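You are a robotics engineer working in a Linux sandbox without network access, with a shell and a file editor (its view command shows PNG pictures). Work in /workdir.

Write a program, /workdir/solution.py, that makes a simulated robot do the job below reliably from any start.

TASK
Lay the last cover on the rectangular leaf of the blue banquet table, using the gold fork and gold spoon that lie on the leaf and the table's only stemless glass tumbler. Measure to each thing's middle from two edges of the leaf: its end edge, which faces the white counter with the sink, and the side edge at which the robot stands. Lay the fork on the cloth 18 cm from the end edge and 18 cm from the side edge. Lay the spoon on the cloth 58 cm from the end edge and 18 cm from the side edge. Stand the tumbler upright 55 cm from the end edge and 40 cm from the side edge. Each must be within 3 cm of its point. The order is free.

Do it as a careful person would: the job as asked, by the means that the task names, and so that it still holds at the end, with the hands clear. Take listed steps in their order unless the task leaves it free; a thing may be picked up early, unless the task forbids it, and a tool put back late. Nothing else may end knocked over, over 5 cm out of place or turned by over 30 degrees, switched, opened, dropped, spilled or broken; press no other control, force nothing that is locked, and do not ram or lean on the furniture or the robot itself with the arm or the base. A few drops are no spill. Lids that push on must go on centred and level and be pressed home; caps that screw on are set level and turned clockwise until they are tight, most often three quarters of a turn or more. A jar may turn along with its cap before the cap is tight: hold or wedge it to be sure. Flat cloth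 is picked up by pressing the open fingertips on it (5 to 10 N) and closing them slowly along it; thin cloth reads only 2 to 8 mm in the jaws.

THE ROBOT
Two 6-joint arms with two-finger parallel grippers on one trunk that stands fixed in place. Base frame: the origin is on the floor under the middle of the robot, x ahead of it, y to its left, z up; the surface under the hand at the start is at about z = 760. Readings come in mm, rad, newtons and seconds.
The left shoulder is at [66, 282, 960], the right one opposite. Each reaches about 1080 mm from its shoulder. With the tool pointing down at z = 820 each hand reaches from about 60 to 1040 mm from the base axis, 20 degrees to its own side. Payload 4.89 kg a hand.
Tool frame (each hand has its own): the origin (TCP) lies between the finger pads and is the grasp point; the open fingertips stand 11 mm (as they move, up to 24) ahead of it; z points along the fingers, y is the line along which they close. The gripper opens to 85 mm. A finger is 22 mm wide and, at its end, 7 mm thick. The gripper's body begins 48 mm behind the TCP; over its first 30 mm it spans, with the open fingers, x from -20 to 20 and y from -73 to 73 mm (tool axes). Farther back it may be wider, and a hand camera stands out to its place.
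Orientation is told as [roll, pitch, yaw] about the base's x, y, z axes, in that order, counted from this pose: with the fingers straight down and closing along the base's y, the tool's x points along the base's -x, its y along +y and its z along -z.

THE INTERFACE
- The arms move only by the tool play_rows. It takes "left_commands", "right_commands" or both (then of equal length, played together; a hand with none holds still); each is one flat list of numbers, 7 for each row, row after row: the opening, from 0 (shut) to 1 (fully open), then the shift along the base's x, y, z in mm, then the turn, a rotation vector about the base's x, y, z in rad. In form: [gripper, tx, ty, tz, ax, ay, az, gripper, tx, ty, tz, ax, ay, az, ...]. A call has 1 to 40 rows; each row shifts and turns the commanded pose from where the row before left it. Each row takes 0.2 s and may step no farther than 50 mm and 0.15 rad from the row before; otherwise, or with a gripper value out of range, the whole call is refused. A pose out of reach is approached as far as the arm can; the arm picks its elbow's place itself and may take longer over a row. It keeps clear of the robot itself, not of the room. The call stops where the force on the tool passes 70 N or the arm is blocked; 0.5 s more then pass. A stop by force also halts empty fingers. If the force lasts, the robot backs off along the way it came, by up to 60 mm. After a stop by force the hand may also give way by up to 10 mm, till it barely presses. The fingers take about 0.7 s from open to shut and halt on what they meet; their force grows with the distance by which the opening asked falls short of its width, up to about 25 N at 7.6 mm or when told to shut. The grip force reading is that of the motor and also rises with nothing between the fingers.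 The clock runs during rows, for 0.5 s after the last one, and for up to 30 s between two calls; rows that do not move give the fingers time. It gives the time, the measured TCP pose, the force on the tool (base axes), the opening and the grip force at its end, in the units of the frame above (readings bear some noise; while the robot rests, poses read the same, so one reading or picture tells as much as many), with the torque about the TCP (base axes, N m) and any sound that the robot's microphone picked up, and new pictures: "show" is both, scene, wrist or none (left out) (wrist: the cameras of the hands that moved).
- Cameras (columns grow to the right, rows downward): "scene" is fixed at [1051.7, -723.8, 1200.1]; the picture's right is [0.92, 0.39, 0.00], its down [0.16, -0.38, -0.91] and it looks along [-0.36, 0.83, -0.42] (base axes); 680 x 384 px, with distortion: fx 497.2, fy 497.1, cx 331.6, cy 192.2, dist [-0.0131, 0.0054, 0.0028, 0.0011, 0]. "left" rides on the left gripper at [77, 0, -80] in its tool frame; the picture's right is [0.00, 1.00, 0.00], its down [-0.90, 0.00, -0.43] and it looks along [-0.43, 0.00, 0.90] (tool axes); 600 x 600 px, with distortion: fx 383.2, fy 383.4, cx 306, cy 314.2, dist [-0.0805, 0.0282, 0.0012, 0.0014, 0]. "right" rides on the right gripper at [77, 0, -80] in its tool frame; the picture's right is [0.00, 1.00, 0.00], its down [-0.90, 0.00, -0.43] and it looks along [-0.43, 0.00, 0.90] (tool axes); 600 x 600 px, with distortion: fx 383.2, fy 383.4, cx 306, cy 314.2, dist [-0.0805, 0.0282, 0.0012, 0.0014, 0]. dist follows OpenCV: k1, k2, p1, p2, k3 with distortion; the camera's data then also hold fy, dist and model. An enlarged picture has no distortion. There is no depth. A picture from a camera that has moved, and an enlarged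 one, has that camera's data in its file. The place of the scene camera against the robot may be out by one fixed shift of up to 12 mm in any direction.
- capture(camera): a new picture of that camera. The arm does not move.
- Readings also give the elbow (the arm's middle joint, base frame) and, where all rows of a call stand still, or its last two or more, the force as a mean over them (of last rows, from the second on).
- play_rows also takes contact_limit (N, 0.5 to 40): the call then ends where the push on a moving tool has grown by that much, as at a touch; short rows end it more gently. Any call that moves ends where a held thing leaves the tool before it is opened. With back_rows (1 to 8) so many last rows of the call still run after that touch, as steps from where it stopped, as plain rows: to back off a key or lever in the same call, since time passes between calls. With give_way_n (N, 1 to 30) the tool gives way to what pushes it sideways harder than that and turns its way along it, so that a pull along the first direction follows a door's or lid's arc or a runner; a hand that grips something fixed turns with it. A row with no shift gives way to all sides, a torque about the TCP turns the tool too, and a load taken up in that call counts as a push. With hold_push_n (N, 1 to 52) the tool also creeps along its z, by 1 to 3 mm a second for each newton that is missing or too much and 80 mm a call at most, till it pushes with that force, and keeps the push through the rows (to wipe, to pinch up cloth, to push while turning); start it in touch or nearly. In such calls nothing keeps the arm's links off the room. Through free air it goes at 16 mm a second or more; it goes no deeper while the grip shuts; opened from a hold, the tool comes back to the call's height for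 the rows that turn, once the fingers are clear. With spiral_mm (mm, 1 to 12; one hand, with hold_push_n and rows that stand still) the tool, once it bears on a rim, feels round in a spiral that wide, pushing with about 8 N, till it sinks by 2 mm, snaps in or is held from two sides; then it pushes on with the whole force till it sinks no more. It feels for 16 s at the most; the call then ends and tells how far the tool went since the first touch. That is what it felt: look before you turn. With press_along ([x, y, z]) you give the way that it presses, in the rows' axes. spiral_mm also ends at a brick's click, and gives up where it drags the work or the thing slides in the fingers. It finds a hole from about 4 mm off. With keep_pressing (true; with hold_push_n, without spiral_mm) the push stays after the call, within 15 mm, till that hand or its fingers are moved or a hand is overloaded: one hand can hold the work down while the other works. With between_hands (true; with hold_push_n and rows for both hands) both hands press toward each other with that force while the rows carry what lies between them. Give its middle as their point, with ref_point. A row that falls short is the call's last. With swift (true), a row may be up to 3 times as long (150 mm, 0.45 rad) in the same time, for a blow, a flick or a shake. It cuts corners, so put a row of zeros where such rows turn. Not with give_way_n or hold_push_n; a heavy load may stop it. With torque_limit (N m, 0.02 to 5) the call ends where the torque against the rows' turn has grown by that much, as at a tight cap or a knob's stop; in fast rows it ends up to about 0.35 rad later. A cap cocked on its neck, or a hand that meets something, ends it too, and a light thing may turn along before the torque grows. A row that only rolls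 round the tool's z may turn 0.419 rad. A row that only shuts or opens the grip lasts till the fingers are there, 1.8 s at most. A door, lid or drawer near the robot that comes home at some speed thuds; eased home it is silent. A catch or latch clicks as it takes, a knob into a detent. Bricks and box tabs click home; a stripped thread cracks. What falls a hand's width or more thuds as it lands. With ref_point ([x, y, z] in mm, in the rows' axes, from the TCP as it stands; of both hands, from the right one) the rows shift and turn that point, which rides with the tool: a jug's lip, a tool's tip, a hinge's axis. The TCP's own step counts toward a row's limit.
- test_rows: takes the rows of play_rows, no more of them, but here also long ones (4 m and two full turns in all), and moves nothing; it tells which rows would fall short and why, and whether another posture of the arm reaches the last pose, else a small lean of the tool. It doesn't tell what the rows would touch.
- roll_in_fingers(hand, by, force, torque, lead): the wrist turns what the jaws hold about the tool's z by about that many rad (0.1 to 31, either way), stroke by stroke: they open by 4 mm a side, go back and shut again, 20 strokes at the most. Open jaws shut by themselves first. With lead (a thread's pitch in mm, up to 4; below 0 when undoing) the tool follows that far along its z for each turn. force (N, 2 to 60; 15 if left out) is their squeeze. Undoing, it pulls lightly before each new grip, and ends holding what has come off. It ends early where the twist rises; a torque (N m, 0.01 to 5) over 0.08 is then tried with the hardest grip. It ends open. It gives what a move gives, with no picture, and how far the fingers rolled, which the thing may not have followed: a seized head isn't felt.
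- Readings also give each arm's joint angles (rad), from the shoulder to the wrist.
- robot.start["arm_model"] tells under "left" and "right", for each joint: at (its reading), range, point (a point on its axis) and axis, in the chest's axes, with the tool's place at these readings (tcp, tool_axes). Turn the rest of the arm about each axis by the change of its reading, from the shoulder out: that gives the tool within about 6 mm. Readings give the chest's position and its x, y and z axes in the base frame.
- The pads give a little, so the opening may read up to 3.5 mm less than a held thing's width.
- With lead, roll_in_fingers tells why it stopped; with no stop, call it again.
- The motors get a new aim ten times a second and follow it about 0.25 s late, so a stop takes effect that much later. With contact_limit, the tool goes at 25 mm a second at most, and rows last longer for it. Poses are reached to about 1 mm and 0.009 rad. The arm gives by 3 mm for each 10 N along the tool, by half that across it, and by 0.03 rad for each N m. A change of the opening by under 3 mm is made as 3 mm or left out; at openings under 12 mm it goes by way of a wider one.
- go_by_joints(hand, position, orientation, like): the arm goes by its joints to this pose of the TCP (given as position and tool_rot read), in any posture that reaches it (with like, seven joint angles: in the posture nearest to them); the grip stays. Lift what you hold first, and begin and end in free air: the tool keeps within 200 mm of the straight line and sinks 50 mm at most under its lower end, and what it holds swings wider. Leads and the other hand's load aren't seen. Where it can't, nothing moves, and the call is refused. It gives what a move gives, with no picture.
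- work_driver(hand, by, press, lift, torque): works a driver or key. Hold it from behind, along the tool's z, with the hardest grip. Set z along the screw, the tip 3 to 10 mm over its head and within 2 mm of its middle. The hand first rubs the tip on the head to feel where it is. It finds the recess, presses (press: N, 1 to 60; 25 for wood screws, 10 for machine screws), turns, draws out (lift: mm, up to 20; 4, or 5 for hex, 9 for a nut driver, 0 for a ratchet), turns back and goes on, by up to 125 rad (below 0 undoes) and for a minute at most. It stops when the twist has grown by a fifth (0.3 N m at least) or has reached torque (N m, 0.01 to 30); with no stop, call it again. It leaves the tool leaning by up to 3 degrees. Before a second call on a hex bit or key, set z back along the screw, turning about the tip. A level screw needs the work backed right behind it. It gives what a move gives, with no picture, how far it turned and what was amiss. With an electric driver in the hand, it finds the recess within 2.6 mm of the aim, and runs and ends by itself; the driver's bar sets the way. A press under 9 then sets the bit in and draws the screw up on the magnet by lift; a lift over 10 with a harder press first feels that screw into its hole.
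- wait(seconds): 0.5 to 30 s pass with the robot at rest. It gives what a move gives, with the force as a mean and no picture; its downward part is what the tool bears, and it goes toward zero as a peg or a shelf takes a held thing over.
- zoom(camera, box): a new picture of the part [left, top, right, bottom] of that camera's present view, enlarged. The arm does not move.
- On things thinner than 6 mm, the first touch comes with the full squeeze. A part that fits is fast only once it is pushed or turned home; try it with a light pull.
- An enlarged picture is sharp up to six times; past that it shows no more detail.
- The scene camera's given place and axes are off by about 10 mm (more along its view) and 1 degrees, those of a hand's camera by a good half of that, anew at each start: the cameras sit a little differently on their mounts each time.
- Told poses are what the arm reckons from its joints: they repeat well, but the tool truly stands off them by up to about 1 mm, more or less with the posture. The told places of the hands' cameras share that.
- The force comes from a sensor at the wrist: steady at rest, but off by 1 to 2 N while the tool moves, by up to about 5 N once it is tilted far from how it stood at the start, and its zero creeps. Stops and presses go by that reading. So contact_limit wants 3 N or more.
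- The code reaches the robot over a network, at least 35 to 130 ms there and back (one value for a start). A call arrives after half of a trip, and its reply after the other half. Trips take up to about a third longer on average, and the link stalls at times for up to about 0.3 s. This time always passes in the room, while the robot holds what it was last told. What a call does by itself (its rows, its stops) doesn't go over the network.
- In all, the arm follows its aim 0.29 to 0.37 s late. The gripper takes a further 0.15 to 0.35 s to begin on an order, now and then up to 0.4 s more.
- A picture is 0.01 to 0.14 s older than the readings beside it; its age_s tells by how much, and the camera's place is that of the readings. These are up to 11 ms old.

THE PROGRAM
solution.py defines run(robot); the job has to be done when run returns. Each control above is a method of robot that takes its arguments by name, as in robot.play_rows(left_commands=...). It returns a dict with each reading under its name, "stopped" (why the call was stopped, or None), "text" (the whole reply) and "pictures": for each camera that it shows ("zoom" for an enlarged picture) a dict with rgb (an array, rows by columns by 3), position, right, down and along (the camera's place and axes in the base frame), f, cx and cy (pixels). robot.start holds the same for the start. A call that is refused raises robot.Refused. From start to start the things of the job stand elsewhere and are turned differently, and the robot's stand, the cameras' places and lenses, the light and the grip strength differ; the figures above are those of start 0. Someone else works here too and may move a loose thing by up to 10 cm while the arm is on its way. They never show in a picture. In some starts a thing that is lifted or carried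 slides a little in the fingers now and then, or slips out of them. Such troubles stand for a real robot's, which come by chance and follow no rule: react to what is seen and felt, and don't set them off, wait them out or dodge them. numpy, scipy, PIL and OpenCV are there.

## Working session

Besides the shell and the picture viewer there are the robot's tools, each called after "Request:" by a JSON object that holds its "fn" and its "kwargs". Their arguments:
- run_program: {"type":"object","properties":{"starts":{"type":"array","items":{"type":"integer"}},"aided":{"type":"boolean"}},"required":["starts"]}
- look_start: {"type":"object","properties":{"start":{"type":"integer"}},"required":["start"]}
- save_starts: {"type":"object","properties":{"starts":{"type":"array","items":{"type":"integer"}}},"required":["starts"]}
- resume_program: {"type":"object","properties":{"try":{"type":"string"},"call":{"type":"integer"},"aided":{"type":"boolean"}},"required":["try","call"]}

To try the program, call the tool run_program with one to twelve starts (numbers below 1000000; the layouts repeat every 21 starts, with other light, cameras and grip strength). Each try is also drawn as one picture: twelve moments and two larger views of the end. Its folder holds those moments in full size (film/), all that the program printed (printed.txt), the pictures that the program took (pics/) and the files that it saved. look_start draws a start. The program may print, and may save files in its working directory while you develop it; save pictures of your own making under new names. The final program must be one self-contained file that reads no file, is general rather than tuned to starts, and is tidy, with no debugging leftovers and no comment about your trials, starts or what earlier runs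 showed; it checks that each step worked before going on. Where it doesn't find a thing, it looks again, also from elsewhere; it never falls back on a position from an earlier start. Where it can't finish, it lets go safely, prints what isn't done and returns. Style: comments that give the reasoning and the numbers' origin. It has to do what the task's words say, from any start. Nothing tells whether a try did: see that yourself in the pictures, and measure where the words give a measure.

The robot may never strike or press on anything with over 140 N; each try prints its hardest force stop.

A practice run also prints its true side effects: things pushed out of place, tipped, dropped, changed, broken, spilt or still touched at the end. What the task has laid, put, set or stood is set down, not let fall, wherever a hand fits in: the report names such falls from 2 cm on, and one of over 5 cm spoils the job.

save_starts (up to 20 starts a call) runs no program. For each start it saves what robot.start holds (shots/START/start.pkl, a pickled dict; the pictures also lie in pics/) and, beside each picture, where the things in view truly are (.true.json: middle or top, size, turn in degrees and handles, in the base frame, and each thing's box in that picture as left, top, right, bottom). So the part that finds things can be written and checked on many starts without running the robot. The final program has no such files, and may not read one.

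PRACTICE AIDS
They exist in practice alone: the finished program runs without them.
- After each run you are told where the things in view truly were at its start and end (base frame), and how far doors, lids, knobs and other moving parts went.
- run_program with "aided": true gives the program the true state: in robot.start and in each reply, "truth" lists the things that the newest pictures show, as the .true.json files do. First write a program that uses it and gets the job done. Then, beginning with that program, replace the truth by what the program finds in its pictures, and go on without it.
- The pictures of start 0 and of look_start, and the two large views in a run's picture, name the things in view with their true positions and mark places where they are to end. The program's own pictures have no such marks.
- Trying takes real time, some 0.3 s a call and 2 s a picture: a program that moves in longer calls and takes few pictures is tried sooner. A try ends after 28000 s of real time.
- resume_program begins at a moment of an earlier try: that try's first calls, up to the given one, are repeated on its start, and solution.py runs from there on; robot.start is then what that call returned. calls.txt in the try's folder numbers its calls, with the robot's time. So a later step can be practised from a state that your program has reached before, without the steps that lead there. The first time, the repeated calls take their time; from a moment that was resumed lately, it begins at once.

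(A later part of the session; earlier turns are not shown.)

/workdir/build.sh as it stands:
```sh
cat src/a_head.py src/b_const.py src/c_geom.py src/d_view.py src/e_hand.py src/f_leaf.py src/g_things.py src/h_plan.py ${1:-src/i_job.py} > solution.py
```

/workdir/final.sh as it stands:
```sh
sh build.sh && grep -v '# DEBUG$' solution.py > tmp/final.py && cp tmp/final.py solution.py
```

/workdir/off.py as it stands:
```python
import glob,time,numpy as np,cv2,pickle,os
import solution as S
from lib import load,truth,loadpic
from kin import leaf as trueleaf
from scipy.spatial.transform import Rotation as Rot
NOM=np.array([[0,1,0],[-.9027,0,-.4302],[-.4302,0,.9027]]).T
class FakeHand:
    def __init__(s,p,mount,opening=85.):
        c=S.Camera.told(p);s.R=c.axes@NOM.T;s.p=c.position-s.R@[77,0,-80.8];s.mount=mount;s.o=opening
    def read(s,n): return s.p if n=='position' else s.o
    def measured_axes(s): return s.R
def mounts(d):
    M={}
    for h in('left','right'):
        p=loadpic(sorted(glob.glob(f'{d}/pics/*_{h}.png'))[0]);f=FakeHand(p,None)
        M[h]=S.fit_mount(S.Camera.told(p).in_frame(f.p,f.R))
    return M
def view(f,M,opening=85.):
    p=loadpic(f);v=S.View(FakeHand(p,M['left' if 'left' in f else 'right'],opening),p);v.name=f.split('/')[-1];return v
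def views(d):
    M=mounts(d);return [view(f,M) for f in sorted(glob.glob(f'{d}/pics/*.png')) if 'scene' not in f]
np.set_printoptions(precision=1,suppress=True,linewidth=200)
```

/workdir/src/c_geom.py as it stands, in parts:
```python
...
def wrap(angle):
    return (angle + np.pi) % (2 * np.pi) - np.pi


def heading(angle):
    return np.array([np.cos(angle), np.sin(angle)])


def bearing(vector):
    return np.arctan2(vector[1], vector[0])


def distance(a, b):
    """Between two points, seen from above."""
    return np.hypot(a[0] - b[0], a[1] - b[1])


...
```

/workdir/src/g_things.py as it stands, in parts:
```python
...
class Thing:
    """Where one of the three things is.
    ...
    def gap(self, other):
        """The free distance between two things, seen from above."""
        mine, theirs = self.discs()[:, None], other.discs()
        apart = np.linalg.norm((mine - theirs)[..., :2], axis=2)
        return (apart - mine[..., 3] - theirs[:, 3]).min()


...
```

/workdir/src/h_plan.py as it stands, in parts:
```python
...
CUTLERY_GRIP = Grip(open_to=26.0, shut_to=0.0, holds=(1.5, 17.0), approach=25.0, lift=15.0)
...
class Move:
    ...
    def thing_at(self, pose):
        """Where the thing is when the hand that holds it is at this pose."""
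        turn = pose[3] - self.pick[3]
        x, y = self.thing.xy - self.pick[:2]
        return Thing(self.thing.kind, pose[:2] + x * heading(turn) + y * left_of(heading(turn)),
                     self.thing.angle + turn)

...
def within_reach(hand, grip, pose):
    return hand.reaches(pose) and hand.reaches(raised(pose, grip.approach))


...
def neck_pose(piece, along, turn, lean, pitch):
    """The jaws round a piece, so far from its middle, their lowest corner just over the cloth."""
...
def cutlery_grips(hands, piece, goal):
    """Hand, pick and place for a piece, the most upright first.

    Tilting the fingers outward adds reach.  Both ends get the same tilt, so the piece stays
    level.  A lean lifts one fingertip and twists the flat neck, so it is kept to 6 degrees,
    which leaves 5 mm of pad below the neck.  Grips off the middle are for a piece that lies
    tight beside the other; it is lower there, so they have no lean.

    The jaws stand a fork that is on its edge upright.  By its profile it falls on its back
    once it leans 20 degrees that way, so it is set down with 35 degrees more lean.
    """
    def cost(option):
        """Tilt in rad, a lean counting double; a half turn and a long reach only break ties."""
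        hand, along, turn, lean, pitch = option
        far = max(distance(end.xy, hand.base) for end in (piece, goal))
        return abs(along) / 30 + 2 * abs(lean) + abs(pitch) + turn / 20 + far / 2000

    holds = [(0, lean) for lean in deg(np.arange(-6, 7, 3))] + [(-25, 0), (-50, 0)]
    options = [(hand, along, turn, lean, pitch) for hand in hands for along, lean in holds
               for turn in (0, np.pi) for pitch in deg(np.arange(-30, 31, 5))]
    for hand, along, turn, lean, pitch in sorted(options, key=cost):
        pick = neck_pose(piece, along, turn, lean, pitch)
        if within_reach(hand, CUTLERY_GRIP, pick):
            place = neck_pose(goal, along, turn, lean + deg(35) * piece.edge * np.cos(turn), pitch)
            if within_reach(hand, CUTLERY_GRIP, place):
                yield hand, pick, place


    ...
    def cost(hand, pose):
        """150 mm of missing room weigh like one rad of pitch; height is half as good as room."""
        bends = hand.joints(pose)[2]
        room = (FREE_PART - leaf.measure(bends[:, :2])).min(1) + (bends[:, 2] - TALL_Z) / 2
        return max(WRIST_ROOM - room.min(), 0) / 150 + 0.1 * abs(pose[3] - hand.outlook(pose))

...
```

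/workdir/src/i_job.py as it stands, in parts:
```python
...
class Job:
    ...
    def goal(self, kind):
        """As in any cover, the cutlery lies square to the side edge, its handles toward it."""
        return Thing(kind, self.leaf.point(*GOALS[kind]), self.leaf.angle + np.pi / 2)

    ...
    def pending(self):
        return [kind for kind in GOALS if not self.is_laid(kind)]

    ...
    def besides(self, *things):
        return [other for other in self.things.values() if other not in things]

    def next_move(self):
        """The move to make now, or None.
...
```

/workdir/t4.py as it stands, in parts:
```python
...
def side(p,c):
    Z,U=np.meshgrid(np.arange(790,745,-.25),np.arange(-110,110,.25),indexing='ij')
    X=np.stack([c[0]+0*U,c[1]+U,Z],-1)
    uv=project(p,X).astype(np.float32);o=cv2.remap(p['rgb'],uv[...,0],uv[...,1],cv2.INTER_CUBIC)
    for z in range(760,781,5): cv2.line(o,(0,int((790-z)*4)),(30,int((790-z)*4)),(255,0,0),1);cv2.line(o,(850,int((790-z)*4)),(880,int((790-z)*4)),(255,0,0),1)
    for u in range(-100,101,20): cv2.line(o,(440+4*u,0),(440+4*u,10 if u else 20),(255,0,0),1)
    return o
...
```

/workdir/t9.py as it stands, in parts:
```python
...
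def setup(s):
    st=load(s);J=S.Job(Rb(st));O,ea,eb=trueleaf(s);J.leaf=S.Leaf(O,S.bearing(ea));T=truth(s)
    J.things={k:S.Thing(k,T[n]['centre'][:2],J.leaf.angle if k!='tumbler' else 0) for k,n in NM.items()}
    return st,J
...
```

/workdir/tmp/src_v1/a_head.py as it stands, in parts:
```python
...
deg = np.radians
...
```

```bash
cd /workdir && cat src/i_job.py; cat t9.py; cat t12.py
```

```text
# ======================================================================================
# The job
# ======================================================================================

def log(*a): print(*a, file=open("log.txt", "a"))  # DEBUG
def carry(move):
    """Grip the thing, carry it just over the cloth and set it down.

    It never goes higher than it must, so a slip from the fingers does no harm.
    """
    hand, grip, kind = move.hand, move.grip, move.thing.kind
    route = [raised(pose, grip.lift) for pose in move.route]
    legs = [route]
    if kind == "tumbler":
        # If it slides down to the cloth, a drag of 50 mm could tip it; so check every 40 mm.
        legs = [[pose] for pose in hand.path(raised(move.pick, grip.lift), route, 40 / ROW_TIME)]

    def check_hold():
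        """A firm hold settles by up to 1 mm; twice that is a slide."""
        log("    hold", hand.read("opening"), hand.read("wrist_force"))  # DEBUG
        if hand.read("opening") < max(width - 2, grip.holds[0]):
            raise Setback(f"the {kind} slid in the jaws")

    width = hand.grip(grip.shut_to)
    log("    closed", width, hand.read("wrist_force"))  # DEBUG
    try:
        if not grip.holds[0] < width < grip.holds[1]:
            raise Setback(f"the jaws read {width:.1f} mm on closing round the {kind}")
        hand.move(raised(move.pick, grip.lift), speed=FEEL_SPEED)
        check_hold()
        for leg in legs:
            hand.move(*leg, speed=CARRY_SPEED)
            check_hold()
    finally:
        # Whatever is still held goes down to the height it came from before the jaws open,
        # or to a touch if it has slid.  3 N is the least that the wrist tells from noise.
        lifted = tip_height(hand.pose, grip.open_to) - tip_height(move.pick, grip.open_to)
        if hand.read("opening") > grip.holds[0] and lifted > 1:
            hand.feel(raised(hand.pose, -lifted), 3.0)
        hand.grip(grip.open_to)


def drag(move):
    """Draw the piece along with the fingertips, and ease off it."""
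    hand, end = move.hand, move.route[-1]
    # A piece slides at well under 1 N, so 8 N means that something else is in the way.
    short = hand.feel(end, 8.0)
    hand.move(hand.pose + 0.2 * (move.pick - end), speed=CARRY_SPEED)
    if short > 10:
        raise Setback(f"the {move.thing.kind} met something while it was drawn nearer")


class Job:
    def __init__(self, robot):
        self.hands = [Hand(robot, "left"), Hand(robot, "right")]
        self.leaf = None
        self.things = {}  # by kind, as last seen

    # ---- Looking ----

    def look_with(self, hand, pose):
        """The view from a pose; the other hand gets out of the way first."""
        for other in self.hands:
            if other is not hand:
                other.rest()
        return look_from({hand: pose})

    def look_at(self, xy):
        hand = min(self.hands, key=lambda hand: distance(xy, hand.base))
        return self.look_with(hand, wide_look(hand, xy))

    def near_part(self, xy):
        """Whether points are on the near part of the table, and at most just out of reach.

        That leaves out the gold candlesticks, and a snuffer beside the mill that is much like
        a spoon.  Fingertips reach 1070 mm on the cloth, and a piece's middle is 100 mm from
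        its end.
        """
        place = self.leaf.measure(xy)
        nearest = np.minimum(*(np.linalg.norm(xy - hand.base[:2], axis=-1) for hand in self.hands))
        return ((place.min(-1) > -MOST_MOVED) & (place[..., 1] < FREE_PART[1] - TUMBLER_RADIUS)
                & (nearest < 1170))

    def on_leaf(self, xy):
        """The same, and no farther off the leaf than a thing is moved: not on the gold plate."""
        return self.near_part(xy) & (self.leaf.measure(xy)[..., 0] < LEAF_LENGTH + MOST_MOVED)

    def spot(self, views, middle, radius, wanted=None):
        """Note the things that the views show round a point; returns whether wanted is one."""
        grid = Grid(middle - radius, middle + radius, 1.5)
        found = find_cutlery(views, grid, self.on_leaf)
        tumbler = find_tumbler(views, grid, self.near_part)
        if tumbler:
            found["tumbler"] = tumbler
        log("  saw", {k: (self.leaf.measure(t.xy).round(1).tolist(), round(np.degrees(wrap(t.angle - self.leaf.angle))), round(np.degrees(t.roll)), round(float(t.score), 2)) for k, t in found.items()})  # DEBUG
        noted = []
        for kind, thing in found.items():
            # A find much farther off than a thing is ever moved is something else.  Other things
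            # than the wanted one lie at the picture's border, where errors reach 10 mm, so
            # their places are changed only if they have clearly moved.
            least, most = 0 if kind == wanted else 10, 1.6 * MOST_MOVED
            if kind not in self.things or least <= distance(self.things[kind].xy, thing.xy) < most:
                self.things[kind] = thing
                noted.append(kind)
        return wanted in noted

    def survey(self):
        """Find the leaf and what lies on it."""
        for hand in self.hands:
            hand.view()  # sets the mount
        views = []
        for shift in SURVEY_SHIFTS:
            for stations in SURVEY:
                views += look_from({hand: shifted(np.array([x, y, z, 0, 0, deg(pitch)]), shift)
                                    for hand, (x, y, z, pitch) in zip(self.hands, stations)})
            self.leaf = find_leaf(views)
            if self.leaf:
                break
        else:
            raise Setback("the leaf's corner was not found")
        log("leaf", self.leaf.corner.round(1), np.degrees(self.leaf.angle).round(2))  # DEBUG
        # Now that it is known roughly, look at each edge from over the cloth beside it.
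        for point in ((150, 250), (430, 130)):
            views += self.look_at(self.leaf.point(*point))
        self.leaf = find_leaf(views) or self.leaf
        log("leaf", self.leaf.corner.round(1), np.degrees(self.leaf.angle).round(2))  # DEBUG
        self.spot(views, self.leaf.point(600, 330), 680)  # the whole of the free part

    def search(self, kind, last_seen=None):
        """Look for a thing where it was last, then all over the leaf."""
        self.things.pop(kind, None)
        places = [self.leaf.point(*point) for point in SEARCH]
        if last_seen is not None:
            places = [last_seen] + sorted(places, key=lambda xy: distance(xy, last_seen))
        if not any(self.spot(self.look_at(xy), xy, 400, kind) for xy in places):
            print(f"The {kind} is nowhere to be seen.")

    def inspect(self):
        """Measure each thing once more from above."""
        for kind in list(self.things):
            self.search(kind, self.things[kind].xy)

    def look_closely(self, hand, thing, pose):
        """Measure a thing from just over a grip's pose; returns whether it showed there."""
        if self.spot(self.look_with(hand, close_look(thing, pose)), thing.xy, 260, thing.kind):
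            return True
        self.search(thing.kind, thing.xy)
        return False

    # ---- Deciding ----

    def goal(self, kind):
        """As in any cover, the cutlery lies square to the side edge, its handles toward it."""
        return Thing(kind, self.leaf.point(*GOALS[kind]), self.leaf.angle + np.pi / 2)

    def miss(self, kind):
        return distance(self.things[kind].xy, self.goal(kind).xy)

    def is_laid(self, kind):
        if kind not in self.things or self.things[kind].edge:
            return False
        askew = abs(np.sin(self.things[kind].angle - self.goal(kind).angle)) > np.sin(ACCEPTED_TURN)
        return self.miss(kind) < ACCEPTED_MISS and (kind == "tumbler" or not askew)

    def pending(self):
        return [kind for kind in GOALS if not self.is_laid(kind)]

    def one_hand_takes(self, thing, place):
        """Whether one hand can both grip a thing and set it down; the tumbler takes any pitch."""
        return thing.kind == "tumbler" or any(cutlery_grips(self.hands, thing, place))

    def moves_aside(self, thing, others):
        """Moves to spots that are in nothing's way, first those in easy reach of both hands."""
        def cost(xy):
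            return distance(xy, thing.xy) + 3 * max(distance(xy, hand.base) for hand in self.hands)

        if not self.one_hand_takes(thing, thing):
            return
        taken = others + [self.goal(other.kind) for other in others]
        for xy in sorted(self.leaf.spots(), key=cost):
            aside = Thing(thing.kind, xy, thing.angle)
            if (all(aside.gap(other) > 1.5 * FINGER_ROOM for other in taken)
                    and self.one_hand_takes(aside, self.goal(thing.kind))):
                move = plan_carry(self.hands, self.leaf, thing, aside, others)
                if move:
                    yield move

    def move_for(self, thing, others):
        """A move that takes a thing to its point, or to where one hand can do that; or None."""
        goal = self.goal(thing.kind)
        if self.one_hand_takes(thing, goal):
            return plan_carry(self.hands, self.leaf, thing, goal, others)
        return next(self.moves_aside(thing, others), None) or plan_drag(self.hands, thing, others)

    def besides(self, *things):
        return [other for other in self.things.values() if other not in things]

    def next_move(self):
        """The move to make now, or None.

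        The tumbler comes last, so that no hand has to work beside it once it stands.
        """
        todo = [self.things[kind] for kind in self.pending() if kind in self.things]
        for thing in todo:
            move = self.move_for(thing, self.besides(thing))
            if move:
                return move
        # All are blocked, so one thing is put aside to where it lets another go.
        for thing in todo:
            for blocker in self.besides(thing):
                rest = self.besides(thing, blocker)
                if self.move_for(thing, rest):
                    for move in self.moves_aside(blocker, self.besides(blocker)):
                        if self.move_for(thing, [move.thing_at(move.route[-1]), *rest]):
                            return move
        return None

    # ---- Doing ----

    def make(self, move):
        """Make a move, unless a close look shows that it has to be planned afresh."""
        hand, kind, grip = move.hand, move.thing.kind, move.grip
        log(kind, hand.side, "hook" if grip is HOOK else "rake" if grip is RAKE else "", np.r_[move.pick[:3], np.degrees(move.pick[3:])].round().tolist(), len(move.route), round(hand.reading["time"]))  # DEBUG
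        if not self.look_closely(hand, move.thing, move.pick):
            return
        seen = self.things[kind]
        shift, turn = seen.xy - move.thing.xy, wrap(seen.angle - move.thing.angle)
        as_planned = (np.hypot(*shift) < LAST_CORRECTION and abs(turn) < deg(5)
                      and seen.edge == move.thing.edge)
        move = Move(hand, seen, grip, move.pick + [*shift, 0, turn, 0, 0], move.route)
        if not (as_planned and move.is_clear(self.besides(seen))):
            return

        hand.opening = grip.open_to
        hand.move(last_look(grip, move.pick), speed=FREE_SPEED / 2, settle=1, show="wrist")
        try:
            if not still_there(hand.view(), seen):
                raise Setback(f"the {kind} no longer shows under the fingers")
            # 4 N is just over the wrist's noise, and too little to harm the tumbler's rim.
            short = hand.feel(move.pick, 4.0)
            if short > 3:
                raise Setback(f"the fingers met something {short:.0f} mm over the {kind}'s grip")
            if grip in (RAKE, HOOK):
                drag(move)
            else:
                carry(move)
        except Setback as setback:
            print(f"Trying again: {setback}.")
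            log("   !!", setback)  # DEBUG
        # Straight up off the thing, then see where it has come to lie.
        end = hand.pose
        self.things.pop(kind)
        hand.move(raised(end, grip.approach + 10), speed=CARRY_SPEED)
        self.look_closely(hand, move.thing_at(end), end)

    def step(self):
        """Do the next thing; returns True once a fresh look shows the whole cover laid."""
        if self.leaf is None:
            self.survey()
        for kind in GOALS:
            if kind not in self.things:
                self.search(kind)
        move = self.next_move()
        if move:
            self.make(move)
            return False
        # With nothing left to do, or nothing that can be done, check what that rests on.
        stuck = self.pending()
        self.inspect()
        if stuck and self.pending():
            raise Setback(f"there is no safe move for the {' or the '.join(stuck)}")
        return not self.pending()

    def report(self):
        for kind in GOALS:
            if kind not in self.things:
                print(f"Not done: the {kind} was not found.")
            elif self.miss(kind) > TOLERANCE:
                print(f"Not done: the {kind} is {self.miss(kind):.0f} mm from its point.")


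def run(robot):
    job = Job(robot)
    setbacks = 0
    for _ in range(MAX_STEPS):
        try:
            if job.step():
                break
        except (Setback, robot.Refused) as setback:
            print(f"Setback: {setback}.")
            log("!!!!", setback)  # DEBUG
            setbacks += 1
            if setbacks == MAX_SETBACKS:
                break
    # No step ends with a thing in the jaws, so the hands can go straight up and away.
    for hand in job.hands:
        try:
            hand.rest()
        except (Setback, robot.Refused) as setback:
            print(f"Not done: the {hand.side} hand is not at rest: {setback}.")
    job.report()
# offline: plans for all layouts, with true clearances to the fixed neighbours
from off import *
import kin,sys
class Rb:
    def __init__(s,st): s.start=st
NM={'fork':'dinner fork','spoon':'soup spoon','tumbler':'water glass'}
def setup(s):
    st=load(s);J=S.Job(Rb(st));O,ea,eb=trueleaf(s);J.leaf=S.Leaf(O,S.bearing(ea));T=truth(s)
    J.things={k:S.Thing(k,T[n]['centre'][:2],J.leaf.angle if k!='tumbler' else 0) for k,n in NM.items()}
    return st,J
def simulate(st,J,verbose=True):
    L=J.leaf.point;obs=[(L(1187,30),39,965),(L(971,30),45,835),(L(515,827),28,940),(L(962,-18),151,780)]
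    A={h:kin.Arm(st,h) for h in('left','right')};out=[];worst=1e9;t=time.process_time()
    for _ in range(8):
        if not J.pending():break
        m=J.next_move()
        if m is None: out.append('STUCK '+str(J.pending()));break
        poses=[m.pick]+m.hand.path(m.pick,m.route,100.)+[m.hand.drawn_in(S.close_look(m.thing,m.pick))]
        c=min(kin.clear(A[m.hand.side].balls(p[:3],S.tool_axes(p))[1],*o) for p in poses for o in obs);worst=min(worst,c)
        e=m.thing_at(m.route[-1])
        if m.grip is S.HOOK:  # turns about the far support
            t0=m.thing;u=S.heading(t0.angle);al=(m.pick[:2]-t0.xy)@u;pv=55 if al<5 else -97;d=(m.route[-1]-m.pick)[:2]*55/70
            P=t0.xy+pv*u;Q=t0.xy+al*u+d;u2=(Q-P)/np.linalg.norm(Q-P)*np.sign(al-pv);e=S.Thing(t0.kind,P-pv*u2,S.bearing(u2))
        J.things[e.kind]=e
        out.append(f"{e.kind[0]}{m.hand.side[0]}{'H' if m.grip is S.HOOK else 'R' if m.grip is S.RAKE else ''}{len(m.route)} y{np.degrees(S.wrap(m.pick[3])):.0f}>{np.degrees(S.wrap(m.route[-1][3])):.0f} l{np.degrees(m.pick[4]):.0f} p{np.degrees(m.pick[5]):.0f} c{c:.0f}")
    return out,worst,time.process_time()-t
if __name__=='__main__':
    for s in range(21):
        st,J=setup(s);o,w,t=simulate(st,J);print(s,f'{t:.1f}s',' | '.join(o))
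# offline: crowded random arrangements, to find plans that get stuck although all is in reach
from t9 import *
import sys
rng=np.random.default_rng(int(sys.argv[1]));tot=bad=0
for rep in range(int(sys.argv[2])):
    s=rng.choice([0,1,4,7]);st,J=setup(s)
    while True:
        T={k:S.Thing(k,J.leaf.point(rng.uniform(200,700),rng.uniform(20,400) if k!='tumbler' else rng.uniform(200,450)),J.leaf.angle+rng.uniform(-1,1)*(k!='tumbler')) for k in NM}
        L=list(T.values())
        if all(a.gap(b)>10 for a in L for b in L if a is not b) and all(min(S.distance(t.xy,h.base) for h in J.hands)<1000 for t in L):break
    J.things=dict(T);o,w,tm=simulate(st,J);tot+=1;fail=bool(J.pending());bad+=fail
    if w<35 or fail or len(o)>4 or tm>6: print(s,{k[0]:(*J.leaf.measure(t.xy).round().tolist(),round(np.degrees(t.angle-J.leaf.angle))) for k,t in T.items()},f'{tm:.1f}s',' | '.join(x.split()[0]+' '+x.split()[-1] for x in o),flush=True)
print(tot,bad)
```

```bash
cd /workdir && python3 - <<'E'
p='src/h_plan.py';s=open(p).read()
old=s[s.index("    The jaws stand a fork that is on its edge upright."):s.index("    def cost(option):")]
new='''    A piece that is not face up has its neck on the cloth, where a tilted pad would hold it by a
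    corner only, so the fingers stay nearly upright.  They stand a fork that is on its edge up
    straight; by its profile it falls on its back once it leans 20 degrees that way, so it is
    set down with 35 degrees of lean.
    """
'''
s=s.replace(old,new)
old=s[s.index("    holds = [(0, lean) for lean"):s.index("    for hand, along, turn, lean, pitch in sorted(options")]
new='''    most_lean, most_pitch = (0, 10) if piece.roll else (6, 30)
    leans = deg(np.arange(-most_lean, most_lean + 1, 3))
    pitches = deg(np.arange(-most_pitch, most_pitch + 1, 5))
    holds = [(0, lean) for lean in leans] + [(-25, 0), (-50, 0)]
    options = [(hand, along, turn, lean, pitch) for hand in hands for along, lean in holds
               for turn in (0, np.pi) for pitch in pitches]
'''
s=s.replace(old,new)
open(p,'w').write(s)
E
sed -n '/^def cutlery_grips/,/^def tumbler_grips/p' src/h_plan.py; cat src/z_watch.py src/z_flip.py src/z_resume.py; sh build.sh; python3 t9.py
```

```text
def cutlery_grips(hands, piece, goal):
    """Hand, pick and place for a piece, the most upright first.

    Tilting the fingers outward adds reach.  Both ends get the same tilt, so the piece stays
    level.  A lean lifts one fingertip and twists the flat neck, so it is kept to 6 degrees,
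    which leaves 5 mm of pad below the neck.  Grips off the middle are for a piece that lies
    tight beside the other; it is lower there, so they have no lean.

    A piece that is not face up has its neck on the cloth, where a tilted pad would hold it by a
    corner only, so the fingers stay nearly upright.  They stand a fork that is on its edge up
    straight; by its profile it falls on its back once it leans 20 degrees that way, so it is
    set down with 35 degrees of lean.
    """
    def cost(option):
        """Tilt in rad, a lean counting double; a half turn and a long reach only break ties."""
        hand, along, turn, lean, pitch = option
        far = max(distance(end.xy, hand.base) for end in (piece, goal))
        return abs(along) / 30 + 2 * abs(lean) + abs(pitch) + turn / 20 + far / 2000

    most_lean, most_pitch = (0, 10) if piece.roll else (6, 30)
    leans = deg(np.arange(-most_lean, most_lean + 1, 3))
    pitches = deg(np.arange(-most_pitch, most_pitch + 1, 5))
    holds = [(0, lean) for lean in leans] + [(-25, 0), (-50, 0)]
    options = [(hand, along, turn, lean, pitch) for hand in hands for along, lean in holds
               for turn in (0, np.pi) for pitch in pitches]
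    for hand, along, turn, lean, pitch in sorted(options, key=cost):
        pick = neck_pose(piece, along, turn, lean, pitch)
        if within_reach(hand, CUTLERY_GRIP, pick):
            place = neck_pose(goal, along, turn, lean + deg(35) * piece.edge * np.cos(turn), pitch)
            if within_reach(hand, CUTLERY_GRIP, place):
                yield hand, pick, place


def tumbler_grips(hands, leaf, tumbler, goal):


_grip, _feel, _move = Hand.grip, Hand.feel, Hand.move
def snap(hand, what):
    if abs(hand.pose[4]) > 0.3:
        hand.robot.capture(camera=hand.side)
        r = hand.robot.zoom(camera="scene", box=[400, 115, 520, 195])
        log("SNAP", what, hand.measured_pose().round(2), hand.read("opening"), hand.read("wrist_force"))
def grip(self, o):
    w = _grip(self, o); snap(self, "grip"); return w
def feel(self, t, f):
    w = _feel(self, t, f); snap(self, f"feel {w}"); return w
def move(self, *a, **k):
    _move(self, *a, **k); snap(self, "move")
Hand.grip, Hand.feel, Hand.move = grip, feel, move

def run(robot):
    r = robot.play_rows(left_commands=[1,0,0,0,0,0,0]*3, right_commands=[1,0,0,0,0,0,0]*3, show="wrist")
    robot.start = {**robot.start, **r}
    job = Job(robot)
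    job.survey()
    job.search("fork", job.leaf.point(548, 352))
    for _ in range(5):
        if job.is_laid("fork"): break
        job.step()


_run = run
def run(robot):
    r = robot.play_rows(left_commands=[1,0,0,0,0,0,0]*3, right_commands=[1,0,0,0,0,0,0]*3, show="wrist")
    robot.start = {**robot.start, **r}
    job = Job(robot)
    job.survey()
    job.search("fork", job.leaf.point(548, 352))
    for _ in range(5):
        f = job.things["fork"]
        if not f.edge:
            break
        f.edge = -f.edge
        m = plan_carry(job.hands, job.leaf, f, Thing("fork", job.leaf.point(400, 300), f.angle), job.besides(f))
        f.edge = -f.edge
        job.make(m)
    log("=====")
    for _ in range(12):
        if job.step():
            break
    job.report()


_run = run
def run(robot):
    r = robot.play_rows(left_commands=[1,0,0,0,0,0,0]*3, right_commands=[1,0,0,0,0,0,0]*3, show="wrist")
    robot.start = {**robot.start, **r}
    _run(robot)
0 0.2s fl1 y-90>0 l3 p30 c430 | sr1 y-90>0 l0 p0 c224 | tr1 y8>20 l0 p25 c110
1 0.4s flR1 y0>0 l0 p38 c390 | flR1 y0>0 l0 p25 c434 | fl1 y-90>0 l0 p0 c472 | sr1 y-90>0 l0 p0 c225 | tr1 y10>22 l0 p30 c118
2 0.6s flR1 y0>0 l0 p35 c388 | fl2 y-90>0 l6 p25 c427 | sl1 y-90>0 l0 p0 c232 | tr1 y-10>20 l0 p25 c134
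3 0.3s flR1 y0>0 l0 p25 c436 | fl1 y-90>0 l0 p5 c477 | sr1 y-90>0 l0 p0 c224 | tr1 y-56>20 l0 p25 c144
4 0.2s fl2 y-90>0 l0 p0 c234 | sl1 y-90>0 l0 p0 c232 | tr1 y-53>25 l0 p35 c107
5 0.2s fl1 y-90>0 l0 p5 c407 | sr1 y-90>0 l0 p0 c224 | tr1 y-16>22 l0 p30 c92
6 0.2s fl1 y-90>0 l0 p0 c472 | sr1 y-90>0 l0 p0 c214 | tr1 y-18>25 l0 p35 c121
7 0.6s sl2 y0>90 l-6 p0 c243 | fr1 y0>90 l0 p0 c412 | tl1 y12>-12 l0 p45 c43
8 0.2s fl1 y-90>0 l6 p20 c403 | sr1 y-90>0 l0 p0 c220 | tr1 y-1>25 l0 p35 c134
9 0.2s fl1 y-90>0 l0 p0 c497 | sr1 y-90>0 l0 p0 c154 | tr1 y-27>22 l0 p30 c109
10 0.2s fl1 y-90>0 l0 p0 c377 | sr1 y-90>0 l0 p0 c226 | tr1 y-35>25 l0 p35 c116
11 0.2s fl1 y-90>0 l0 p0 c487 | sr1 y-90>0 l0 p0 c197 | tr1 y-52>25 l0 p35 c112
12 0.3s flR1 y0>0 l0 p30 c314 | fl1 y-90>0 l6 p0 c363 | sr1 y-90>0 l0 p0 c225 | tr1 y-11>22 l0 p30 c138
13 0.2s fl1 y0>90 l0 p0 c363 | sl1 y0>90 l-6 p0 c243 | tl1 y36>-12 l0 p40 c114
14 0.2s fl2 y-90>0 l0 p0 c213 | sr1 y-90>0 l0 p0 c224 | tr1 y-56>20 l0 p25 c151
15 0.2s fl1 y-90>0 l0 p0 c508 | sr1 y-90>0 l0 p0 c225 | tr1 y-4>22 l0 p30 c73
16 9.6s frR1 y0>0 l0 p25 c183 | sl1 y-90>0 l0 p0 c232 | fr2 y-90>-90 l6 p-30 c159 | fl1 y-90>0 l0 p0 c505 | tr1 y-5>22 l0 p35 c126
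17 0.2s fl1 y-90>0 l0 p0 c412 | sl1 y-90>0 l3 p10 c218 | tr1 y-54>25 l0 p35 c84
18 0.2s fl1 y-90>0 l3 p0 c455 | sr1 y-90>0 l0 p0 c225 | tr1 y-5>22 l0 p30 c103
19 0.2s fl1 y-90>0 l0 p0 c469 | sr1 y-90>0 l0 p0 c223 | tr1 y-43>20 l0 p25 c112
20 0.2s fl1 y-90>0 l0 p0 c331 | sl1 y-90>0 l0 p0 c232 | tr1 y-15>25 l0 p45 c94
```

```bash
cd /workdir && cat > t17.py <<'E'
# offline: rolled pieces anywhere
from t9 import *
rng=np.random.default_rng(int(sys.argv[1]))
def sim(st,J):
    out=[];t=time.process_time()
    for _ in range(10):
        if not J.pending():break
        m=J.next_move()
        if m is None: out.append('STUCK '+str(J.pending()));break
        e=m.thing_at(m.route[-1])
        if m.grip is S.HOOK:
            t0=m.thing;u=S.heading(t0.angle);al=(m.pick[:2]-t0.xy)@u;pv=55 if al<5 else -97;d=(m.route[-1]-m.pick)[:2]*55/70
            P=t0.xy+pv*u;Q=t0.xy+al*u+d;u2=(Q-P)/np.linalg.norm(Q-P)*np.sign(al-pv);e=S.Thing(t0.kind,P-pv*u2,S.bearing(u2))
        roll=m.thing.roll if (m.grip in(S.HOOK,S.RAKE) or not m.thing.edge) else 0
        J.things[e.kind]=S.Thing(e.kind,e.xy,e.angle,roll)
        out.append(f"{e.kind[0]}{m.hand.side[0]}{'H' if m.grip is S.HOOK else 'R' if m.grip is S.RAKE else ''}{len(m.route)}")
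    return out,time.process_time()-t
for s in range(21):
  for k,r in (('fork',180),('fork',125),('fork',-125),('spoon',180)):
    st,J=setup(s);t=J.things[k];g=J.goal(k);u=rng.uniform(0,1)
    J.things[k]=S.Thing(k,t.xy*(1-u)+g.xy*u,t.angle+u*S.wrap(g.angle-t.angle),S.deg(r))
    if min(J.things[k].gap(o) for o in J.besides(J.things[k]))<5: continue
    o,tm=sim(st,J)
    if len(o)>4 or J.pending() or tm>5: print(s,k,r,round(u,2),f'{tm:.1f}s',o,flush=True)
print('done')
E
(python3 t17.py 1 > tmp/t17a.txt & python3 t17.py 2 > tmp/t17b.txt & python3 t12.py 5 60 > tmp/t12a.txt & wait); cat tmp/t17a.txt tmp/t17b.txt tmp/t12a.txt
```

```text
1 spoon 180 0.41 0.3s ['flR1', 'flR1', 'fl1', 'sr1', 'tr1']
2 fork 125 0.03 1.6s ['flR1', 'sl1', 'flR1', 'fl1', 'fl1', 'tr1']
7 spoon 180 0.12 7.1s ['sr1', 'sl1', 'sl1', 'sl1', 'sl1', 'sl1', 'sl1', 'sl1', 'sl1', 'sl1']
13 spoon 180 0.08 0.3s ['fl1', 'sl1', 'sl1', 'sl1', 'sl1', 'sl1', 'sl1', 'sl1', 'sl1', 'sl1']
done
1 fork -125 0.19 0.2s ['flR1', 'fl1', 'fl1', 'sr1', 'tr1']
1 spoon 180 0.06 0.4s ['flR1', 'flR1', 'fl1', 'sr1', 'tr1']
7 spoon 180 0.88 0.3s ['fr1', 'sr1', 'sr1', 'sr1', 'sr1', 'sr1', 'sr1', 'sr1', 'sr1', 'sr1']
12 fork 125 0.04 0.2s ['flR1', 'fl1', 'fl1', 'sr1', 'tr1']
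16 fork 180 0.02 2.6s ['sl1', 'frR1', 'tr1', 'sr1', 'frR1', 'fl1', 'sr1']
16 fork -125 0.1 3.6s ['sl1', 'frR1', 'tr1', 'sr1', 'flR1', 'fl1', 'fl1', 'sr1']
done
0 {'f': (518.0, 163.0, 34), 's': (297.0, 168.0, 34), 't': (390.0, 378.0, 0)} 6.6s tr1 c193 | sl1 c465 | fl2 c300 | sl1 c227
4 {'f': (535.0, 93.0, 52), 's': (483.0, 239.0, 45), 't': (349.0, 203.0, 0)} 6.6s tl2 c380 | sr1 c209 | fl1 c264 | sr1 c137
7 {'f': (622.0, 314.0, 12), 's': (471.0, 218.0, -46), 't': (484.0, 447.0, 0)} 2.2s tl1 c239 | tl2 c239 | fl2 c284 | sl1 c243 | tl1 c239
0 {'f': (501.0, 307.0, -17), 's': (428.0, 70.0, -28), 't': (220.0, 214.0, 0)} 1.2s fr1 c228 | sr1 c224 | tl2 c483 | fl2 c373 | tr1 c226
60 0
```

```bash
cd /workdir && cp -r src tmp/src_v2a && python3 - <<'E'
p='src/h_plan.py';s=open(p).read()
a=s.index("def cutlery_grips");b=s.index("def tumbler_grips")
new='''def cutlery_grips(hands, piece, goal):
    """Hand, pick and place for a piece, the most upright first.

    Tilting the fingers outward adds reach.  Both ends get the same pitch, so the piece stays
    level.  A lean lifts one fingertip and twists the flat neck, so at the pick it is kept to
    6 degrees, which leaves 5 mm of pad below the neck.  At the place it may differ by 12, from
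    which a piece only rocks back.  Grips off the middle are for a piece that lies tight beside
    the other; it is lower there, so they have no lean.

    A piece that is not face up has its neck on the cloth, where a tilted pad would hold it by a
    corner only, so the fingers stay nearly upright.  They stand a fork that is on its edge up
    straight; by its profile it falls on its back once it leans 20 degrees that way, so it is
    set down with 35 degrees of lean.
    """
    def cost(option):
        """Tilt in rad, a lean counting double; a half turn and a long reach only break ties."""
        hand, along, turn, lean, pitch = option
        far = max(distance(end.xy, hand.base) for end in (piece, goal))
        return abs(along) / 30 + 2 * abs(lean) + abs(pitch) + turn / 20 + far / 2000

    most_lean, most_pitch = (0, 10) if piece.roll else (6, 30)
    leans = deg(np.arange(-most_lean, most_lean + 1, 3))
    pitches = deg(np.arange(-most_pitch, most_pitch + 1, 5))
    holds = [(0, lean) for lean in leans] + [(-25, 0), (-50, 0)]
    options = [(hand, along, turn, lean, pitch) for hand in hands for along, lean in holds
               for turn in (0, np.pi) for pitch in pitches]
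    for hand, along, turn, lean, pitch in sorted(options, key=cost):
        pick = neck_pose(piece, along, turn, lean, pitch)
        if within_reach(hand, CUTLERY_GRIP, pick):
            for roll in deg([35 * piece.edge * np.cos(turn)] if piece.edge else [0, -6, 6, -12, 12]):
                place = neck_pose(goal, along, turn, lean + roll, pitch)
                if within_reach(hand, CUTLERY_GRIP, place):
                    yield hand, pick, place
                    break


'''
open(p,'w').write(s[:a]+new+s[b:])
E
sed -i "s/l{np.degrees(m.pick\[4\]):.0f} p/l{np.degrees(m.pick[4]):.0f}>{np.degrees(m.route[-1][4]):.0f} s{m.hand.joints(m.route[-1])[0]:.0f} p/" t9.py
sh build.sh; (python3 t9.py > tmp/t9.txt & python3 t17.py 1 > tmp/t17a.txt & python3 t17.py 2 > tmp/t17b.txt & python3 t12.py 5 60 > tmp/t12a.txt & wait); cat tmp/t9.txt tmp/t17a.txt tmp/t17b.txt tmp/t12a.txt
```

```text
0 0.3s fl1 y-90>0 l3>3 s312 p30 c430 | sr1 y-90>0 l0>0 s143 p0 c224 | tr1 y8>20 l0>0 s20 p25 c110
1 0.4s flR1 y0>0 l0>0 s77 p38 c390 | flR1 y0>0 l0>0 s112 p25 c434 | fl1 y-90>0 l0>0 s201 p0 c472 | sr1 y-90>0 l0>0 s122 p0 c225 | tr1 y10>22 l0>0 s18 p30 c118
2 0.7s flR1 y0>0 l0>0 s43 p35 c388 | fl2 y-90>0 l6>6 s293 p25 c427 | sl1 y-90>0 l0>0 s27 p0 c232 | tr1 y-10>20 l0>0 s20 p25 c134
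3 0.3s flR1 y0>0 l0>0 s89 p25 c436 | fl1 y-90>0 l0>0 s216 p5 c477 | sr1 y-90>0 l0>0 s143 p0 c224 | tr1 y-56>20 l0>0 s20 p25 c144
4 0.2s fl2 y-90>0 l0>0 s205 p0 c234 | sl1 y-90>0 l0>0 s84 p0 c232 | tr1 y-53>25 l0>0 s12 p35 c107
5 0.2s fl1 y-90>0 l0>0 s224 p5 c407 | sr1 y-90>0 l0>0 s122 p0 c224 | tr1 y-16>22 l0>0 s18 p30 c92
6 0.2s fl1 y-90>0 l0>0 s205 p0 c472 | sr1 y-90>0 l0>0 s99 p0 c214 | tr1 y-18>25 l0>0 s12 p35 c121
7 0.7s sl2 y0>90 l0>-6 s9 p0 c243 | fr1 y0>90 l0>0 s287 p0 c412 | tl1 y12>-12 l0>0 s231 p45 c43
8 0.2s fl1 y-90>0 l6>6 s291 p20 c403 | sr1 y-90>0 l0>0 s99 p0 c220 | tr1 y-1>25 l0>0 s12 p35 c134
9 0.2s fl1 y-90>0 l0>0 s201 p0 c497 | sr1 y-90>0 l0>0 s122 p0 c154 | tr1 y-27>22 l0>0 s18 p30 c109
10 0.2s fl1 y-90>0 l0>0 s205 p0 c377 | sr1 y-90>0 l0>0 s99 p0 c226 | tr1 y-35>25 l0>0 s12 p35 c116
11 0.2s fl1 y-90>0 l0>0 s205 p0 c487 | sr1 y-90>0 l0>0 s99 p0 c197 | tr1 y-52>25 l0>0 s12 p35 c112
12 0.3s flR1 y0>0 l0>0 s72 p30 c314 | fl1 y-90>0 l6>6 s197 p0 c363 | sr1 y-90>0 l0>0 s122 p0 c225 | tr1 y-11>22 l0>0 s18 p30 c138
13 0.2s fl1 y0>90 l0>0 s328 p0 c363 | sl1 y0>90 l0>-6 s9 p0 c243 | tl1 y36>-12 l0>0 s221 p40 c114
14 0.2s fl2 y-90>0 l0>0 s193 p0 c213 | sr1 y-90>0 l0>0 s143 p0 c224 | tr1 y-56>20 l0>0 s20 p25 c151
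15 0.2s fl1 y-90>0 l0>0 s201 p0 c508 | sr1 y-90>0 l0>0 s122 p0 c225 | tr1 y-4>22 l0>0 s18 p30 c73
16 12.1s frR1 y0>0 l0>0 s69 p25 c183 | sl1 y-90>0 l0>0 s56 p0 c232 | fr2 y-90>-90 l0>12 s13 p-20 c178 | fl1 y-90>0 l0>0 s201 p0 c502 | tr1 y-5>22 l0>0 s32 p35 c126
17 0.2s fl1 y-90>0 l0>0 s205 p0 c412 | sl1 y-90>0 l3>3 s115 p10 c218 | tr1 y-54>25 l0>0 s12 p35 c84
18 0.2s fl1 y-90>0 l3>3 s199 p0 c455 | sr1 y-90>0 l0>0 s122 p0 c225 | tr1 y-5>22 l0>0 s18 p30 c103
19 0.2s fl1 y-90>0 l0>0 s193 p0 c469 | sr1 y-90>0 l0>0 s143 p0 c223 | tr1 y-43>20 l0>0 s20 p25 c112
20 0.2s fl1 y-90>0 l0>0 s205 p0 c331 | sl1 y-90>0 l0>0 s84 p0 c232 | tr1 y-15>25 l0>0 s34 p45 c94
1 spoon 180 0.41 0.4s ['flR1', 'flR1', 'fl1', 'sr1', 'tr1']
2 fork 125 0.03 1.5s ['flR1', 'sl1', 'flR1', 'fl1', 'fl1', 'tr1']
done
1 fork -125 0.19 0.2s ['flR1', 'fl1', 'fl1', 'sr1', 'tr1']
1 spoon 180 0.06 0.3s ['flR1', 'flR1', 'fl1', 'sr1', 'tr1']
12 fork 125 0.04 0.2s ['flR1', 'fl1', 'fl1', 'sr1', 'tr1']
16 fork 180 0.02 2.7s ['sl1', 'frR1', 'tr1', 'sr1', 'frR1', 'fl1', 'sr1']
16 fork -125 0.1 3.7s ['sl1', 'frR1', 'tr1', 'sr1', 'flR1', 'fl1', 'fl1', 'sr1']
done
0 {'f': (518.0, 163.0, 34), 's': (297.0, 168.0, 34), 't': (390.0, 378.0, 0)} 6.7s tr1 c193 | sl1 c464 | fl2 c300 | sl1 c232
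4 {'f': (535.0, 93.0, 52), 's': (483.0, 239.0, 45), 't': (349.0, 203.0, 0)} 6.7s tl2 c380 | sr1 c209 | fl1 c264 | sr1 c137
7 {'f': (622.0, 314.0, 12), 's': (471.0, 218.0, -46), 't': (484.0, 447.0, 0)} 2.1s tl1 c239 | tl2 c239 | fl2 c284 | sl1 c243 | tl1 c239
0 {'f': (501.0, 307.0, -17), 's': (428.0, 70.0, -28), 't': (220.0, 214.0, 0)} 1.3s fr1 c228 | sr1 c224 | tl2 c483 | fl2 c373 | tr1 c226
60 0
```

```bash
cd /workdir && python3 - <<'E'
p='src/h_plan.py';s=open(p).read()
old='''            for roll in deg([35 * piece.edge * np.cos(turn)] if piece.edge else [0, -6, 6, -12, 12]):
'''
new='''            rolls = [35 * piece.edge * np.cos(turn)] if piece.edge else [0, -6, 6, -12, 12]
            for roll in deg(rolls):
'''
assert old in s
open(p,'w').write(s.replace(old,new))
E
sh final.sh; awk 'length>100{print FILENAME": "FNR}' solution.py; grep -n "log(\|DEBUG" solution.py; python3 -m pyflakes solution.py 2>&1 | head; python3 -c "import solution"; wc -l solution.py; md5sum solution.py; python3 -c "print([ (s,s%21) for s in range(6300,6312)])"
```

```text
251:    soft = cv2.GaussianBlur(np.log(grey + 20), (0, 0), 2.5)
763:    grey = np.log(image.mean(2) + 20)
python3.13: No module named pyflakes
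1358 solution.py
fc54bfdd5b1344f6d437e00b1e5dc8e9  solution.py
[(6300, 0), (6301, 1), (6302, 2), (6303, 3), (6304, 4), (6305, 5), (6306, 6), (6307, 7), (6308, 8), (6309, 9), (6310, 10), (6311, 11)]
```

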